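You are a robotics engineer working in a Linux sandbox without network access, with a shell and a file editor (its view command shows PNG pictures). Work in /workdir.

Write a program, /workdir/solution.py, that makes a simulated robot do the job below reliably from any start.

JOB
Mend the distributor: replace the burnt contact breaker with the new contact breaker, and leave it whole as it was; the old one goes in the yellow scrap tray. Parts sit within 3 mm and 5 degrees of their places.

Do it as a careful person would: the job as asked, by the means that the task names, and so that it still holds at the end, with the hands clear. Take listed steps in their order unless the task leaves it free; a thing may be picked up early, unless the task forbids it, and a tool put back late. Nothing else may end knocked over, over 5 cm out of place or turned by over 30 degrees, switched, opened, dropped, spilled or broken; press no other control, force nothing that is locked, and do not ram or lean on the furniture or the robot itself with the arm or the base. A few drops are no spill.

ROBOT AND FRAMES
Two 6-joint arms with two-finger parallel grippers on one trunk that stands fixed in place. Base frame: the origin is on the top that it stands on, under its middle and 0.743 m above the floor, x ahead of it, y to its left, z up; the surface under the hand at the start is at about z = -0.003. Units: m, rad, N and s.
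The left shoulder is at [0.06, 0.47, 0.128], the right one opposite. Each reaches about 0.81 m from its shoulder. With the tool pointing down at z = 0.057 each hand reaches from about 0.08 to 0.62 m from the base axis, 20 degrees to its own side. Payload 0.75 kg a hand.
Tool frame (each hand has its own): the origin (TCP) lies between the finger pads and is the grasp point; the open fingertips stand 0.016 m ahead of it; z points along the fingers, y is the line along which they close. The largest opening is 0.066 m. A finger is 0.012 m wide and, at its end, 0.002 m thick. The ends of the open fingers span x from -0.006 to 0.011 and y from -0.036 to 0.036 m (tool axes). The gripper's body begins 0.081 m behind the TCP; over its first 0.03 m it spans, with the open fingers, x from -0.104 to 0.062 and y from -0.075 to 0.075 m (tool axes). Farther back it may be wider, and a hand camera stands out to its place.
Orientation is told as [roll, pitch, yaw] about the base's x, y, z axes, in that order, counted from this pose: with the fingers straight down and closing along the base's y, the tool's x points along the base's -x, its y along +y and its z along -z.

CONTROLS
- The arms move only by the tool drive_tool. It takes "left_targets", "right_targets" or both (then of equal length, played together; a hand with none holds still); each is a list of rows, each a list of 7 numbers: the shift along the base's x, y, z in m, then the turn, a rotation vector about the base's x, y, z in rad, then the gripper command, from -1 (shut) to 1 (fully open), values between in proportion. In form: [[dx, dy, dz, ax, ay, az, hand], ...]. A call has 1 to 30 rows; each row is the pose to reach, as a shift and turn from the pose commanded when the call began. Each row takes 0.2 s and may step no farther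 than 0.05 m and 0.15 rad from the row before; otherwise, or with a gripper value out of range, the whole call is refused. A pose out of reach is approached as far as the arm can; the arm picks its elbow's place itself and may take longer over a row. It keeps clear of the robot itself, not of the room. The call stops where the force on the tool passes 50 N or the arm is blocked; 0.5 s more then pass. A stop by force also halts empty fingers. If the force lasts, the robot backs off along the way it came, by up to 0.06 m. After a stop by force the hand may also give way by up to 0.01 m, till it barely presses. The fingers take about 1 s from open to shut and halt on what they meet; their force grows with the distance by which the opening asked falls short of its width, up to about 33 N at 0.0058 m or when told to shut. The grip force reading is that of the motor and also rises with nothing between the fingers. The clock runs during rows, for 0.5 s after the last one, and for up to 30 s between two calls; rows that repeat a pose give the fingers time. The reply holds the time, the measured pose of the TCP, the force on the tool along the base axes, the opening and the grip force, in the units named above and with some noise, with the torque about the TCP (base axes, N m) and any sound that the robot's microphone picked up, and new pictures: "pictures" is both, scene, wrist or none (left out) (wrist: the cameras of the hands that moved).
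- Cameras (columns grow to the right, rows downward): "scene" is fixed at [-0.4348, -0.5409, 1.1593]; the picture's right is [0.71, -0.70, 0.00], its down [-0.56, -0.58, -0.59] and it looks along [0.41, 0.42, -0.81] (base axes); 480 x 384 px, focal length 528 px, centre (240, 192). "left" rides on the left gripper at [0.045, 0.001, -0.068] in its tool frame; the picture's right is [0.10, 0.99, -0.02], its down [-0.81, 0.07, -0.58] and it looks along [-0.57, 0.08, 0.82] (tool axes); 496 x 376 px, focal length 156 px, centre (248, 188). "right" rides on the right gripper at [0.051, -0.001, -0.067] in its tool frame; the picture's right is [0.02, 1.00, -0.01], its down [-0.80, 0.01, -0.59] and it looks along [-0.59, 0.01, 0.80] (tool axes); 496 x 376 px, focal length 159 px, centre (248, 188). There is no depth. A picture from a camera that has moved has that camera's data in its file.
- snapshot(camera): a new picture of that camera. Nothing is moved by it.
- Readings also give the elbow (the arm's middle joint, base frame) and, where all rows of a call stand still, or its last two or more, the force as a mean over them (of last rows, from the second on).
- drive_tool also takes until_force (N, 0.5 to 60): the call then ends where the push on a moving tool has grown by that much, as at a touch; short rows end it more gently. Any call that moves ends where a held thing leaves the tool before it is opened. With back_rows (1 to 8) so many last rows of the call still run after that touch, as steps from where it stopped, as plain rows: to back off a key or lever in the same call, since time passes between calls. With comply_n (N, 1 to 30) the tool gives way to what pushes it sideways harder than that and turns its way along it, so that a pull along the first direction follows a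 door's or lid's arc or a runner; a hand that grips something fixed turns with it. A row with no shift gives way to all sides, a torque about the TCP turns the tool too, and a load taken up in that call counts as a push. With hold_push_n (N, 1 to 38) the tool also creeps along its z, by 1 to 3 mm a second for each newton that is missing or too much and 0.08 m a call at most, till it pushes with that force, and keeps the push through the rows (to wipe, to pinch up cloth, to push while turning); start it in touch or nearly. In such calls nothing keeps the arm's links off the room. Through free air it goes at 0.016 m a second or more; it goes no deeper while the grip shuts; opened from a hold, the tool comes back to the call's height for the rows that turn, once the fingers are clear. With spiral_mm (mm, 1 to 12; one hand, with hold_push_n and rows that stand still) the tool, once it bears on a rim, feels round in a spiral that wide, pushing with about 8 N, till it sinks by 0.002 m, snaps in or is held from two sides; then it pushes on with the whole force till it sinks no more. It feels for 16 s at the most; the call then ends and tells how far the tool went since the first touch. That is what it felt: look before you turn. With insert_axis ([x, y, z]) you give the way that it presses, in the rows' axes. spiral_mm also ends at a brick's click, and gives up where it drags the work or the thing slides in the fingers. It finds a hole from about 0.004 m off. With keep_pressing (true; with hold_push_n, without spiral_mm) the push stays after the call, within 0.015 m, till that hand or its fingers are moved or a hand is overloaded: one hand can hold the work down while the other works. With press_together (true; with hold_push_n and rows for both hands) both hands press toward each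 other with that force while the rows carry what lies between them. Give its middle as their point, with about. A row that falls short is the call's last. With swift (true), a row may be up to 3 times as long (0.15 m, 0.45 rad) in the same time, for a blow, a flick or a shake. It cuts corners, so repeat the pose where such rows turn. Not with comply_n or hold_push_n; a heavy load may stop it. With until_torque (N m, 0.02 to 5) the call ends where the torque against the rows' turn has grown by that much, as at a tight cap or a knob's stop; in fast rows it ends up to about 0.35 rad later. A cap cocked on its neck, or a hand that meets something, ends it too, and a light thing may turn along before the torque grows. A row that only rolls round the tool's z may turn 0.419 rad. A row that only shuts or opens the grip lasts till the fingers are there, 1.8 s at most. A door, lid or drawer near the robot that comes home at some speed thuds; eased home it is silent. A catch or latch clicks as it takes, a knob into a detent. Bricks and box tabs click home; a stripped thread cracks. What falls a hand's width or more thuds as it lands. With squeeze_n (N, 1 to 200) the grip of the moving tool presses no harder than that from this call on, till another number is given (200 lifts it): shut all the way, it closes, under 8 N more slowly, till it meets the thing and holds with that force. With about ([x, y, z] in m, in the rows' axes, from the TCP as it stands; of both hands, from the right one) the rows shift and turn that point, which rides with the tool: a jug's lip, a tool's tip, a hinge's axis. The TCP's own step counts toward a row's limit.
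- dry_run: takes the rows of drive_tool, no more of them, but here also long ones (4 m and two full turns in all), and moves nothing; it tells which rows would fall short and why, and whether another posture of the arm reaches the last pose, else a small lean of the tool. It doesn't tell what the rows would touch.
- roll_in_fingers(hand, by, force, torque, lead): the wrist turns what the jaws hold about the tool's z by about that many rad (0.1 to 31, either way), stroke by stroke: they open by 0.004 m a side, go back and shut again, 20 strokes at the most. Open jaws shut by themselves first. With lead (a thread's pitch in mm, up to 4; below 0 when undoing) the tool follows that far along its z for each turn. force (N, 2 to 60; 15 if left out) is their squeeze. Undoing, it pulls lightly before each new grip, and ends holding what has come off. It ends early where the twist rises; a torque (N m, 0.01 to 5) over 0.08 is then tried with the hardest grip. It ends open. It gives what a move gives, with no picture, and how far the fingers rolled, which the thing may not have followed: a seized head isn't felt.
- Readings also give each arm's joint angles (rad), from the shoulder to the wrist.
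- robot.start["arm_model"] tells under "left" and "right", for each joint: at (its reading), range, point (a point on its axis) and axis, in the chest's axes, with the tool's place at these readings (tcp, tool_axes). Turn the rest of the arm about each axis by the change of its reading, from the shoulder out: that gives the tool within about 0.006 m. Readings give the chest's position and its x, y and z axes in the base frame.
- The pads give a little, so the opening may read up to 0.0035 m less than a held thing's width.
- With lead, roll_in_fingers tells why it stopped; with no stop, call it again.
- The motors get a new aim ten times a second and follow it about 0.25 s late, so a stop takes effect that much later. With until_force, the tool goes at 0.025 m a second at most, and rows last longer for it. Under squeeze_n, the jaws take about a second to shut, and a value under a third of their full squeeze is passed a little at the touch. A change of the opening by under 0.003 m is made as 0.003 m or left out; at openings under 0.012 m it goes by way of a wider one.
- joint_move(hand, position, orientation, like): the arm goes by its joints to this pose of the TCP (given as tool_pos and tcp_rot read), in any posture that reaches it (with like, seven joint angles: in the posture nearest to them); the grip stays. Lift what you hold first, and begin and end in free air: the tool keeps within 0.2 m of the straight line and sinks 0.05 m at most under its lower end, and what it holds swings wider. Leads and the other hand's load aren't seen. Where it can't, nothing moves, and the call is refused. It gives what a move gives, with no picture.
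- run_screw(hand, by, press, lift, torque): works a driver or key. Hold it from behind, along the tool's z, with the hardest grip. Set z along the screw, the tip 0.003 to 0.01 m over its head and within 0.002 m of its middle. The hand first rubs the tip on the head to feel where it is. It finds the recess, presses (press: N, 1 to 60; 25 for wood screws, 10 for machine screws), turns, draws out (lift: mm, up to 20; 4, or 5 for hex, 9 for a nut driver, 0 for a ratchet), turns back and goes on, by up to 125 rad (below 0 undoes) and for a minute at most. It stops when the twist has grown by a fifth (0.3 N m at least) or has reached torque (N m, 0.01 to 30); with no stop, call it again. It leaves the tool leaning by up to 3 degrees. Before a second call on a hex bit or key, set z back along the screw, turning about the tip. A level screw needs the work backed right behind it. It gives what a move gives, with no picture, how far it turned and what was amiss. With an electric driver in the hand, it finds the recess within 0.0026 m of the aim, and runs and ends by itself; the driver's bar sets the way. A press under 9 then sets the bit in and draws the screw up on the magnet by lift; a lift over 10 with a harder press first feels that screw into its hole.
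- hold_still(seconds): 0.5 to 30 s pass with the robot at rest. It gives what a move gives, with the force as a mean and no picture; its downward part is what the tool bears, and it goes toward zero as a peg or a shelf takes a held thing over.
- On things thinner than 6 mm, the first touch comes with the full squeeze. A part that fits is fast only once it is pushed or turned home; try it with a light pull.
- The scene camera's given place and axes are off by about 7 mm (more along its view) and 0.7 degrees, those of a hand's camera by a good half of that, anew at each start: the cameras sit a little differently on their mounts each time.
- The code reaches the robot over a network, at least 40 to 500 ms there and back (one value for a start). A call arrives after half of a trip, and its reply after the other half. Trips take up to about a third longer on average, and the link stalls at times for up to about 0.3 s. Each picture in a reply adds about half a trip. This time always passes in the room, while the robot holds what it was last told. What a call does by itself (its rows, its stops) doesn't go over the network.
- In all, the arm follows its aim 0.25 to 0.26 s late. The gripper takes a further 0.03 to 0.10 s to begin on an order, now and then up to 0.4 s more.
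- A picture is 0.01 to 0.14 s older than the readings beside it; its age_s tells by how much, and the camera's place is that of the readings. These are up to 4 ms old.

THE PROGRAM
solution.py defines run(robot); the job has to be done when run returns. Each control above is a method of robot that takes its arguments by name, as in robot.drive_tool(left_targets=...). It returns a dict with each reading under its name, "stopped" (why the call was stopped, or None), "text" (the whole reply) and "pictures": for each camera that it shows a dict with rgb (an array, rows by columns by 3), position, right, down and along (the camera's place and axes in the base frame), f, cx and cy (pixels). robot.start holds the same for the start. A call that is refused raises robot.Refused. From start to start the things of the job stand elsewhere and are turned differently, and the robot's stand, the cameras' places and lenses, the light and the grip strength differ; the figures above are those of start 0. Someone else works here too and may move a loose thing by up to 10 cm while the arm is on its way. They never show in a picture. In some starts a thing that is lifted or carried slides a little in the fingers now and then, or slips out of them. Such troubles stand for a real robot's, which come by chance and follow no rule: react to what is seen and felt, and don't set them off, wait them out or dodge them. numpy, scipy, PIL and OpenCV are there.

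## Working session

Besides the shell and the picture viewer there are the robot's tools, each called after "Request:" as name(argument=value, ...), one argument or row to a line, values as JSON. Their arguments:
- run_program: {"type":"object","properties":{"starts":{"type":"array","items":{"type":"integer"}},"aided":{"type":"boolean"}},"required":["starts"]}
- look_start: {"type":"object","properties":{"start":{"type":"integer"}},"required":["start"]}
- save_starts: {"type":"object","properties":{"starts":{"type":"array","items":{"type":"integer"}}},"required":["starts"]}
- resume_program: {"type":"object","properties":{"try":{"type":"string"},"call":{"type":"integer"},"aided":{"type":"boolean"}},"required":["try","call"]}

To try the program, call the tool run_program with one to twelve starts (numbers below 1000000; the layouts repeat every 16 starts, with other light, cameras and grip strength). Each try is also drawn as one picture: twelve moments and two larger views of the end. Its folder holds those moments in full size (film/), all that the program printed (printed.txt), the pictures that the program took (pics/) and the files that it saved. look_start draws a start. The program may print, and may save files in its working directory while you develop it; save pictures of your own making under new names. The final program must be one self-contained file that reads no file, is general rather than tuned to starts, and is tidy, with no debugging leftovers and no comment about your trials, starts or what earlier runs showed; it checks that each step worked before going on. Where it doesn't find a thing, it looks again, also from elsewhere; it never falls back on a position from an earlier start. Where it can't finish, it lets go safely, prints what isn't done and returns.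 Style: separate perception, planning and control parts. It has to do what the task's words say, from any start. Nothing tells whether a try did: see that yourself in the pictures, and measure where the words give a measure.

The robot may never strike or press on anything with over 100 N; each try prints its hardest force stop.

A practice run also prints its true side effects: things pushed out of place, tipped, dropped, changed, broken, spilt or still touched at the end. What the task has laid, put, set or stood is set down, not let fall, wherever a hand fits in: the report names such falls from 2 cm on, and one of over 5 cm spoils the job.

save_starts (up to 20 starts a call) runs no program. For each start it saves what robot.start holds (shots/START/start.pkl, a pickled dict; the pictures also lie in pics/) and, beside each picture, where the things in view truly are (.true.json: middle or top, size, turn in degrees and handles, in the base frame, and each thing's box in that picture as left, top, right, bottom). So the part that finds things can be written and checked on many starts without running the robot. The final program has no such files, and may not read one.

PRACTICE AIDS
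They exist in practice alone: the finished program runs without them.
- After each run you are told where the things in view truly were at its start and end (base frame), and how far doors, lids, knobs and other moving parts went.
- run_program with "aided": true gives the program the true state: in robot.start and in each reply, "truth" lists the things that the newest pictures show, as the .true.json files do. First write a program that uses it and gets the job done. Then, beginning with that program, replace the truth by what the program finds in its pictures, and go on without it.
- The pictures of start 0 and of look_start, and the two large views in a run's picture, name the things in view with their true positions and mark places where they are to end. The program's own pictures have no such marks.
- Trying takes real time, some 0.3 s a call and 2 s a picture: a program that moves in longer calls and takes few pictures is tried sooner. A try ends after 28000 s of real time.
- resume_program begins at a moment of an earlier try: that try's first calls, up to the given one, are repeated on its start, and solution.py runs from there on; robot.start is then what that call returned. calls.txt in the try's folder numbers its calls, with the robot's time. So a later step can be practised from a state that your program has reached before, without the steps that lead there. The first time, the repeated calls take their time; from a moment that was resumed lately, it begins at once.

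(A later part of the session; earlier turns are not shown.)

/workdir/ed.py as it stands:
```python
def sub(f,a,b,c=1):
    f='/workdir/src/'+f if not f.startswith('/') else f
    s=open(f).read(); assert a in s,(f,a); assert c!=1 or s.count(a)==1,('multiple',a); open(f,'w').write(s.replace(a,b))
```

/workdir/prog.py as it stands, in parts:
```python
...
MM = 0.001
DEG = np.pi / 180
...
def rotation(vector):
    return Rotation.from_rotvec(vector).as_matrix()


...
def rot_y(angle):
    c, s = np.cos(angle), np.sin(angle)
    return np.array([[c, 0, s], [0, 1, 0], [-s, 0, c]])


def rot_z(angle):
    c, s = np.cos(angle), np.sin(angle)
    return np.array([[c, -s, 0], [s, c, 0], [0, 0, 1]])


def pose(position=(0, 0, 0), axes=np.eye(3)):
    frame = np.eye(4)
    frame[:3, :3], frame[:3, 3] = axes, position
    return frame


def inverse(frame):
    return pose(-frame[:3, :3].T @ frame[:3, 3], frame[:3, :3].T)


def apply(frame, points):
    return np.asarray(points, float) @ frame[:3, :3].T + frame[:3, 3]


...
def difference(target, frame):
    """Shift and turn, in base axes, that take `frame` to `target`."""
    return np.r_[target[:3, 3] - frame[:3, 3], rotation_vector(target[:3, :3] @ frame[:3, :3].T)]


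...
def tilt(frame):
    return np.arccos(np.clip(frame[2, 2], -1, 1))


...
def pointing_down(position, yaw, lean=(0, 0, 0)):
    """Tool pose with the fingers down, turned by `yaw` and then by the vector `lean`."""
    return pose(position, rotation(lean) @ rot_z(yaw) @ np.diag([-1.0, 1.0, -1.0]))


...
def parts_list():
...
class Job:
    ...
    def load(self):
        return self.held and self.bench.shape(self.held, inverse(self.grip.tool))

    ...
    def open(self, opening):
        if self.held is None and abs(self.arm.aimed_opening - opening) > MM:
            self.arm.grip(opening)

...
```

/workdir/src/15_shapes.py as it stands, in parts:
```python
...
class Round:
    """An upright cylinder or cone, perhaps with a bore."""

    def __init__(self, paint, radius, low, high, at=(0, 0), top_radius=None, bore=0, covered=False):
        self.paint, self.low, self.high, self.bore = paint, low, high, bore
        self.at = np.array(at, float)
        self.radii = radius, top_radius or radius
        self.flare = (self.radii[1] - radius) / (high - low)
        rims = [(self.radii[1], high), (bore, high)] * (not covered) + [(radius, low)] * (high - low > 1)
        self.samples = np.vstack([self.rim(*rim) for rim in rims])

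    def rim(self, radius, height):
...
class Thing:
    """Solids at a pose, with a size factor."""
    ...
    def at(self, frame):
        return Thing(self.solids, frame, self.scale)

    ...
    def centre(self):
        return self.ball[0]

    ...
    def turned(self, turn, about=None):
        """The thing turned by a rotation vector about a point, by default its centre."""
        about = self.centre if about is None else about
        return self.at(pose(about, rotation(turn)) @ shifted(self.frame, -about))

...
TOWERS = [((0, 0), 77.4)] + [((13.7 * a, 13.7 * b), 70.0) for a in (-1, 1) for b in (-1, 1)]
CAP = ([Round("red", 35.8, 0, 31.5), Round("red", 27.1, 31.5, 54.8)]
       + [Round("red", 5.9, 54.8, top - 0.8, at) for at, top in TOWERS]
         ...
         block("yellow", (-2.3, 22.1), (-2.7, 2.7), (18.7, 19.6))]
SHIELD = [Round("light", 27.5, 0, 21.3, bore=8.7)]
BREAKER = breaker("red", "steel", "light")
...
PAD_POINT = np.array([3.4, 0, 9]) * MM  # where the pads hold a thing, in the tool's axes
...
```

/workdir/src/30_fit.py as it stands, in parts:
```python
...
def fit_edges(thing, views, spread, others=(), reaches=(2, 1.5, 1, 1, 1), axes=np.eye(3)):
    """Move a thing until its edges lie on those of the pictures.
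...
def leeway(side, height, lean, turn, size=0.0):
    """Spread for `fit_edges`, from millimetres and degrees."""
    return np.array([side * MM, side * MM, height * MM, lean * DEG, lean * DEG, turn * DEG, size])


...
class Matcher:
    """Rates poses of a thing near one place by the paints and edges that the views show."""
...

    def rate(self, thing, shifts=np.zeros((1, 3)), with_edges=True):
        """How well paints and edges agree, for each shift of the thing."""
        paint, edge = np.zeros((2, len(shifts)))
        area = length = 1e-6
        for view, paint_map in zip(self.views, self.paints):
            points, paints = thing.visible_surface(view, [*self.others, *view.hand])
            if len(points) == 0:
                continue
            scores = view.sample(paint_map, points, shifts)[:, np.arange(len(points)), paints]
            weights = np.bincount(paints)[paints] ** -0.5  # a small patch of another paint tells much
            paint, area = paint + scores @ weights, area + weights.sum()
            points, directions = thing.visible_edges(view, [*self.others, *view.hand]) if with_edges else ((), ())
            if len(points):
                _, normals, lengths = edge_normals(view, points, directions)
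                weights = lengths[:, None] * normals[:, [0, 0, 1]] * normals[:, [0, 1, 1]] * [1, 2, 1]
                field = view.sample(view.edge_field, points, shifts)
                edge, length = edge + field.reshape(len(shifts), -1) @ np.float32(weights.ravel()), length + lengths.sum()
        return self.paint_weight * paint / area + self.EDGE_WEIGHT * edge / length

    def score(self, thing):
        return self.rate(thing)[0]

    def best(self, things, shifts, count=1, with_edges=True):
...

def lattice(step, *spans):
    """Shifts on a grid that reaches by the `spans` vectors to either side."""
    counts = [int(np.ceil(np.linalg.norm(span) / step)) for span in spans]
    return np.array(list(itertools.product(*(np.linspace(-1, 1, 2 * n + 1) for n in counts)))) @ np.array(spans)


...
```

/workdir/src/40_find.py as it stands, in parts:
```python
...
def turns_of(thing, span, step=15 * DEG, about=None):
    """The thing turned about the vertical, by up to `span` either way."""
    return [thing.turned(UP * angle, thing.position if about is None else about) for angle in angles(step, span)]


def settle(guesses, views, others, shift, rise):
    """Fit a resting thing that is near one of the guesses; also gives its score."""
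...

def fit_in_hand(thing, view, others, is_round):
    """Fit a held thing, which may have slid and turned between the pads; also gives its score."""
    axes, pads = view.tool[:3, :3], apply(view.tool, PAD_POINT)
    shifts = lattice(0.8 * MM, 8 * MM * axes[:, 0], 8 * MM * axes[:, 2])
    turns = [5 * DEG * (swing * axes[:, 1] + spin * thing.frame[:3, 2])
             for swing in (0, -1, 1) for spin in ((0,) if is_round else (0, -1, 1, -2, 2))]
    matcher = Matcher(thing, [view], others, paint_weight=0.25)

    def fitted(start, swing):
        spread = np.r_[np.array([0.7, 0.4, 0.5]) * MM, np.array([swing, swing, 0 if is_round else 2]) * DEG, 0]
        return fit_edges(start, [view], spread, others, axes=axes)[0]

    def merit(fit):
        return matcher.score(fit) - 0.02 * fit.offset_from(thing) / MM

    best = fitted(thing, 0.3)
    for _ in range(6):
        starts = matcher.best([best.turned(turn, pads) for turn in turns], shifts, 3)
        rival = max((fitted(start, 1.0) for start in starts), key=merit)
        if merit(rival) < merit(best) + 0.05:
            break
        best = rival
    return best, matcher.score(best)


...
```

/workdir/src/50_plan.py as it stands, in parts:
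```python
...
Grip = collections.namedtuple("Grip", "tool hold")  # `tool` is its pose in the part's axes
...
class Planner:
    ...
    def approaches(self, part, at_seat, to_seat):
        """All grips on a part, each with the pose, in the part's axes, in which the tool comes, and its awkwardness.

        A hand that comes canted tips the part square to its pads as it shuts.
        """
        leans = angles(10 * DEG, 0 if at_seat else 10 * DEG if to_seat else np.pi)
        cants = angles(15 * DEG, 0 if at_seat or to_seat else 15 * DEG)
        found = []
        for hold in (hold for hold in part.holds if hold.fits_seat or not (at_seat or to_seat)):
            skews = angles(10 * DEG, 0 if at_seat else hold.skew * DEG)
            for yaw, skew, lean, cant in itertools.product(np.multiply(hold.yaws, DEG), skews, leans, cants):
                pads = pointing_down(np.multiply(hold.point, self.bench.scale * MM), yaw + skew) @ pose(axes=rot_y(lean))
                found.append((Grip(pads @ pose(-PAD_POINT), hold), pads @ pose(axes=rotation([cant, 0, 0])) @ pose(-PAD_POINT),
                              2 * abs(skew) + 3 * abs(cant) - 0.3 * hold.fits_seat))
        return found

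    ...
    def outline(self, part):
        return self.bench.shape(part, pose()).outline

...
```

View /workdir/view/a.png

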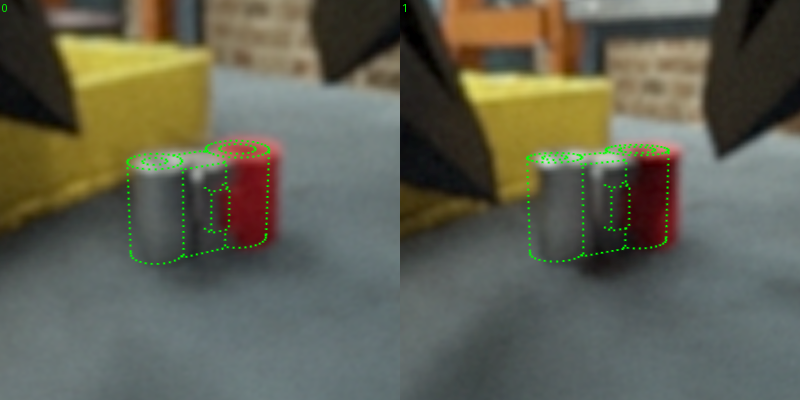

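```bash
cd /workdir && python - <<'E'
from ed import sub
sub('50_plan.py','''                pads = pointing_down(np.multiply(hold.point, self.bench.scale * MM), yaw + skew) @ pose(axes=rot_y(lean))
                found.append((Grip(pads @ pose(-PAD_POINT), hold), pads @ pose(axes=rotation([cant, 0, 0])) @ pose(-PAD_POINT),
''','''                pads = pointing_down(np.multiply(hold.point, self.bench.scale * MM), yaw + skew)
                hand = pose(axes=rot_y(lean)) @ pose(-PAD_POINT)
                found.append((Grip(pads @ hand, hold), pads @ pose(axes=rotation([cant, 0, 0])) @ hand,
''')
f='15_shapes.py'
sub(f,'''    """An upright cylinder or cone, perhaps with a bore."""

    def __init__(self, paint, radius, low, high, at=(0, 0), top_radius=None, bore=0, covered=False):''','''    """An upright cylinder or cone, perhaps with a bore, or with a mouth in its underside."""

    def __init__(self, paint, radius, low, high, at=(0, 0), top_radius=None, bore=0, mouth=0, covered=False):''')
sub(f,"[(radius, low)] * (high - low > 1)","[(radius, low), (mouth or bore, low)] * (high - low > 1)")
sub(f,'Round("red", 35.8, 0, 31.5)','Round("red", 35.8, 0, 31.5, mouth=33.3)')
sub(f,'Round("light", 27.5, 0, 21.3, bore=8.7)','Round("light", 27.5, 0, 21.3, bore=8.7, mouth=25.3)')
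f='30_fit.py'
sub(f,'''    def rate(self, thing, shifts=np.zeros((1, 3)), with_edges=True):
        """How well paints and edges agree, for each shift of the thing."""
''','''    def tally(self, thing, shifts, with_edges=True):
        """For each shift of the thing, the agreement of its paints and their area, and that of its edges and their length."""
''')
sub(f,'''        return self.paint_weight * paint / area + self.EDGE_WEIGHT * edge / length

    def score(self, thing):
        return self.rate(thing)[0]
''','''        return paint, area, edge, length

    def rate(self, thing, shifts, with_edges=True):
        paint, area, edge, length = self.tally(thing, shifts, with_edges)
        return self.paint_weight * paint / area + self.EDGE_WEIGHT * edge / length

    def score(self, thing):
        return self.rate(thing, np.zeros((1, 3)))[0]
''')
sub(f,'''def lattice(step, *spans):''','''class TumbleMatcher(Matcher):
    """Rates poses by how much they explain, so that very different ones can be compared."""

    def __init__(self, near, views, others=(), paint_weight=1.0):
        super().__init__(near, views, others, paint_weight)
        _, self.area, _, self.length = self.tally(near, np.zeros((1, 3)))

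    def rate(self, thing, shifts, with_edges=True):
        paint, area, edge, length = self.tally(thing, shifts, with_edges)
        return self.paint_weight * (paint - 0.2 * area) / self.area + self.EDGE_WEIGHT * (edge - 0.15 * length) / self.length


def lattice(step, *spans):''')
sub('40_find.py','''def fit_in_hand(''','''def attitudes(period, step):
    """Orientations all round, for a thing that looks the same after a turn of `period` about its axis."""
    return [rot_z(azimuth) @ rot_y(tip) @ rot_z(spin - azimuth) for tip in np.linspace(0, np.pi, 1 + round(np.pi / step))
            for azimuth in np.linspace(0, 2 * np.pi, max(1, round(2 * np.pi * np.sin(tip) / step)), endpoint=False)
            for spin in np.linspace(0, period, max(1, round(period / step)), endpoint=False)]


def fit_tumbled(guess, period, views, others, shift):
    """Fit a thing that lies any way up, with its centre near that of the guess; also gives its score."""
    matcher, (centre, radius) = TumbleMatcher(guess, views, others), guess.ball

    def all_round(middle, step):
        return [guess.at(pose(middle, axes) @ pose(-apply(inverse(guess.frame), centre))) for axes in attitudes(period, step)]

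    def refined(thing):
        near, = matcher.best([thing], lattice(radius / 20, *radius / 7 * np.eye(3)))
        return fit_edges(near, views, leeway(3, 3, 10, 10), others, (2.5, 2, 1.5, 1, 1))[0]

    blobs = matcher.best(all_round(centre, 90 * DEG), lattice(radius / 6, *np.diag([shift, shift, radius])), 3)
    middle = np.median([blob.centre for blob in blobs], 0)
    starts = matcher.best(all_round(middle, 22.5 * DEG), lattice(radius / 10, *radius / 5.1 * np.eye(3)), 16)
    best = max(map(refined, starts), key=matcher.score)
    for _ in range(4):
        turns = [angle * DEG * axis for axis in best.frame[:3, :3].T for angle in (-12, 12, 180)]
        best, last = max([best, *(refined(best.turned(turn)) for turn in turns)], key=matcher.score), best
        if matcher.score(best) < matcher.score(last) + 0.01:
            break
    return best, Matcher(best, views, others).score(best)


def fit_in_hand(''')
E
python build.py; cat > t47.py <<'E'
from vis import *
import sys,time
S={p.name:p for p in parts_list()}; rng=np.random.default_rng(0); ims=[]
s=sys.argv[1]
job,V,out=pickle.load(open('runs/026_start%s/drop.pkl'%s,'rb'))
for name,tag,th,others,views,t in out:
    p=S[name]; th=Thing(p.solids,th.frame,th.scale); g=th.at(pose([*(th.centre[:2]+rng.uniform(-.008,.008,2)),job.bench.floor])); t0=time.time()
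    f,sc=fit_tumbled(g,p.period,views,others,.02); m=TumbleMatcher(g,views,others)
    flips=[m.score(fit_edges(f.turned(np.pi*a),views,leeway(3,3,10,10),others)[0]) for a in f.frame[:3,:3].T]
    up=settle(turns_of(g,p.period/2),views,others,12*MM,2*MM)[1]
    print(name,'%.0fs score %.2f ev %.2f'%(time.time()-t0,sc,m.score(f)),'flips',np.array(flips),'upright %.2f'%up,'dc',(f.centre-th.centre)/MM,'dr',difference(f.frame,th.frame)[3:]@th.frame[:3,:3]/DEG,'tilt %.0f true %d low %.1f'%(tilt(f.frame)/DEG,t['tilt'],(f.outline[:,2].min()-job.bench.floor)/MM),flush=True)
E
python t47.py 11 > a.txt 2>&1 & python t47.py 13 > b.txt 2>&1; wait; cat a.txt b.txt
```

```text
new breaker 39s score 1.92 ev 1.17 flips [ 0.96  0.01 -0.19] upright 1.07 dc [-0.53  1.19 -1.44] dr [-2.81 -1.06  2.49] tilt 93 true 90 low -0.9
rotor arm 28s score 2.11 ev 1.07 flips [0.69 0.12 0.31] upright 0.82 dc [-1.34 -1.65 -5.89] dr [3.20 1.43 1.23] tilt 88 true 90 low -1.2
dust shield 6s score 2.37 ev 1.76 flips [1.71 1.72 1.76] upright 0.73 dc [-3.16  3.62 -1.88] dr [  5.31   1.56 -32.97] tilt 90 true 90 low -1.9
cap 20s score 1.84 ev 0.85 flips [0.22 0.22 0.85] upright 1.25 dc [ 11.69  13.47 -23.57] dr [  11.36 -102.73 -116.13] tilt 167 true 106 low -28.7
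rotor arm 31s score 2.43 ev 1.30 flips [0.80 0.25 0.32] upright 0.91 dc [-1.12 -0.21 -3.54] dr [-0.10 -2.68  1.42] tilt 89 true 90 low -1.4
dust shield 7s score 2.59 ev 1.86 flips [1.78 1.78 1.86] upright 0.79 dc [ 0.62 -1.37 -1.67] dr [ -0.66  -0.72 -34.48] tilt 90 true 90 low -1.8
cap 23s score 2.75 ev 1.54 flips [-0.07 -0.07  1.54] upright 1.11 dc [ 1.62  0.53 -2.23] dr [ -1.64   1.66 -93.63] tilt 108 true 109 low -2.2
```

```bash
cd /workdir && wc -l src/*.py && cat src/00_head.py src/10_model.py
```

```text
   140 src/00_head.py
    81 src/10_model.py
   275 src/15_shapes.py
   229 src/20_calib.py
   176 src/30_fit.py
   182 src/40_find.py
   152 src/45_bench.py
   327 src/50_plan.py
   151 src/60_control.py
   328 src/70_job.py
  2041 total
"""Replace the contact breaker of an ignition distributor.

The arms first calibrate themselves from their own pictures.  Cap, rotor arm and dust
shield are then taken off and parked, the burnt breaker is laid in the scrap tray, the
new one is set on its pins, and shield, rotor and cap go back on.

Parts of this file: geometry, robot model, perception, planning, control, job.
"""
import collections
import dataclasses
import enum
import functools
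import itertools

import cv2
import numpy as np
from scipy import ndimage
from scipy.linalg import block_diag
from scipy.spatial import ConvexHull
from scipy.spatial.transform import Rotation

MM = 0.001
DEG = np.pi / 180
UP = np.array([0.0, 0.0, 1.0])


class StepFailed(Exception):
    """A step of the job did not work out."""


class Setback(StepFailed):
    """Something went amiss that another attempt may put right."""


# ======================================================================================
# Geometry: poses are 4 x 4 matrices
# ======================================================================================

def rotation(vector):
    return Rotation.from_rotvec(vector).as_matrix()


def rotation_vector(matrix):
    return Rotation.from_matrix(matrix).as_rotvec()


def rot_y(angle):
    c, s = np.cos(angle), np.sin(angle)
    return np.array([[c, 0, s], [0, 1, 0], [-s, 0, c]])


def rot_z(angle):
    c, s = np.cos(angle), np.sin(angle)
    return np.array([[c, -s, 0], [s, c, 0], [0, 0, 1]])


def pose(position=(0, 0, 0), axes=np.eye(3)):
    frame = np.eye(4)
    frame[:3, :3], frame[:3, 3] = axes, position
    return frame


def inverse(frame):
    return pose(-frame[:3, :3].T @ frame[:3, 3], frame[:3, :3].T)


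def apply(frame, points):
    return np.asarray(points, float) @ frame[:3, :3].T + frame[:3, 3]


def shifted(frame, shift):
    return pose(frame[:3, 3] + shift, frame[:3, :3])


def at_height(frame, height):
    return shifted(frame, UP * (height - frame[2, 3]))


def difference(target, frame):
    """Shift and turn, in base axes, that take `frame` to `target`."""
    return np.r_[target[:3, 3] - frame[:3, 3], rotation_vector(target[:3, :3] @ frame[:3, :3].T)]


def distance(target, frame):
    return np.linalg.norm(target[:3, 3] - frame[:3, 3])


def direction(target, frame):
    return unit(target[:3, 3] - frame[:3, 3])


def displaced(frame, step):
    return pose(frame[:3, 3] + step[:3], rotation(step[3:6]) @ frame[:3, :3])


def wrap(angle, period=2 * np.pi):
    return (angle + period / 2) % period - period / 2


def unit(vectors):
    return vectors / np.maximum(np.linalg.norm(vectors, axis=-1, keepdims=True), 1e-12)


def heading(frame):
    """Turn of a frame about the vertical, read from its y axis."""
    return np.arctan2(-frame[0, 1], frame[1, 1])


def tilt(frame):
    return np.arccos(np.clip(frame[2, 2], -1, 1))


def slant(tool):
    """Angle by which a tool is off pointing straight down."""
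    return np.pi - tilt(tool)


def resting_on(side):
    """A pose in which this direction of the frame's own points down."""
    up = -unit(np.asarray(side, float))
    across = unit(np.cross(up, [1, 0, 0] if abs(up[0]) < 0.9 else UP))
    return pose(axes=np.array([np.cross(across, up), across, up]))


def pointing_down(position, yaw, lean=(0, 0, 0)):
    """Tool pose with the fingers down, turned by `yaw` and then by the vector `lean`."""
    return pose(position, rotation(lean) @ rot_z(yaw) @ np.diag([-1.0, 1.0, -1.0]))


def level(angle):
    """The horizontal direction at this angle from the x axis."""
    return np.array([np.cos(angle), np.sin(angle), 0])


def cross_matrices(v):
    zero = np.zeros(len(v))
    return np.stack([zero, -v[:, 2], v[:, 1], v[:, 2], zero, -v[:, 0],
                     -v[:, 1], v[:, 0], zero], 1).reshape(-1, 3, 3)


# ======================================================================================
# Robot model
# ======================================================================================

class Kinematics:
    """One arm: waist, shoulder, elbow and a spherical wrist, with its calibration."""

    def __init__(self, start, hand):
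        model = start["arm_model"][hand]
        real = [i for i, axis in enumerate(model["axis"]) if np.any(axis)]
        chest = UP * start["chest position"][2]
        points = np.array(model["point"])[real] + chest
        tool = pose(np.array(model["tcp"]) + chest, np.array(model["tool_axes"]).T)
        self.shoulder = points[1]
        self.lengths = np.linalg.norm(np.diff([*points[[1, 2, 4]], tool[:3, 3]], axis=0), axis=1)
        joints = self.joints(tool)
        sense = np.sign(np.sum(self.jacobian(joints)[3:].T * np.array(model["axis"])[real], 1))
        room = (np.array(model["range"]) - np.array(model["at"])[:, None])[real]
        self.limits = np.sort(joints[:, None] + sense[:, None] * room, axis=1)
        picture = start["pictures"][hand]
        self.nominal_mount = inverse(read_tool(start, hand)) @ read_camera(picture)
        self.lens = picture["f"], np.array([picture["cx"], picture["cy"]]) - 0.5, np.array(picture["rgb"].shape[1::-1])
        self.errors = np.zeros(12)  # six encoder offsets, then the camera's shift and turn

    def chain(self, q):
        """Elbow, wrist centre, tool pose and joint axes."""
        waist = rot_z(q[0])
        forearm = waist @ rot_y(q[1] + q[2]) @ rot_z(q[3])
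        tool = forearm @ rot_y(q[4]) @ rot_z(q[5])
        elbow = self.shoulder + self.lengths[0] * (waist @ rot_y(q[1]))[:, 2]
        wrist = elbow + self.lengths[1] * forearm[:, 2]
        axes = np.array([UP, waist[:, 1], waist[:, 1], forearm[:, 2], forearm[:, 1], tool[:, 2]])
        return elbow, wrist, pose(wrist + self.lengths[2] * tool[:, 2], tool), axes

    def tool(self, q):
        return self.chain(q)[2]

    def jacobian(self, q):
        elbow, wrist, tool, axes = self.chain(q)
        pivots = np.array([self.shoulder, self.shoulder, elbow, wrist, wrist, wrist])
        return np.vstack([np.cross(axes, tool[:3, 3] - pivots).T, axes.T])

    def joints(self, tool):
        """Joint angles for a tool pose; the elbow is straight where it is too far away."""
        upper, fore, hand = self.lengths
        reach = tool[:3, 3] - hand * tool[:3, 2] - self.shoulder
        waist = np.arctan2(reach[1], reach[0])
        elbow = np.arccos(np.clip((reach @ reach - upper ** 2 - fore ** 2) / (2 * upper * fore), -1, 1))
        shoulder = (np.arctan2(np.hypot(*reach[:2]), reach[2])
                    - np.arctan2(fore * np.sin(elbow), upper + fore * np.cos(elbow)))
        w = (rot_z(waist) @ rot_y(shoulder + elbow)).T @ tool[:3, :3]
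        return np.array([waist, shoulder, elbow, np.arctan2(w[1, 2], w[0, 2]),
                         np.arccos(np.clip(w[2, 2], -1, 1)), np.arctan2(w[2, 1], -w[2, 0])])

    @property
    def offsets(self):
        return self.errors[:6]

    def camera(self, read_joints, errors=None):
        """True pose of the hand's camera at these joint readings."""
        errors = self.errors if errors is None else errors
        return self.tool(read_joints + errors[:6]) @ displaced(self.nominal_mount, errors[6:])

    def margin(self, tool):
        """How far (rad) the arm stays from its joint stops and singular postures."""
        q = self.joints(tool)
        read = q - self.offsets
        return min(np.min(read - self.limits[:, 0]), np.min(self.limits[:, 1] - read),
                   q[2] - 0.25, q[4] - 0.2, 1.5 - abs(q[3]))


def read_tool(reply, hand):
    axes = Rotation.from_euler("xyz", reply[hand + "_tcp_rot"]).as_matrix()
    return pose(reply[hand + "_tool_pos"], axes @ np.diag([-1.0, 1.0, -1.0]))


def read_camera(picture):
    axes = np.array([picture["right"], picture["down"], picture["along"]]).T
    return pose(picture["position"], Rotation.from_matrix(axes).as_matrix())
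```

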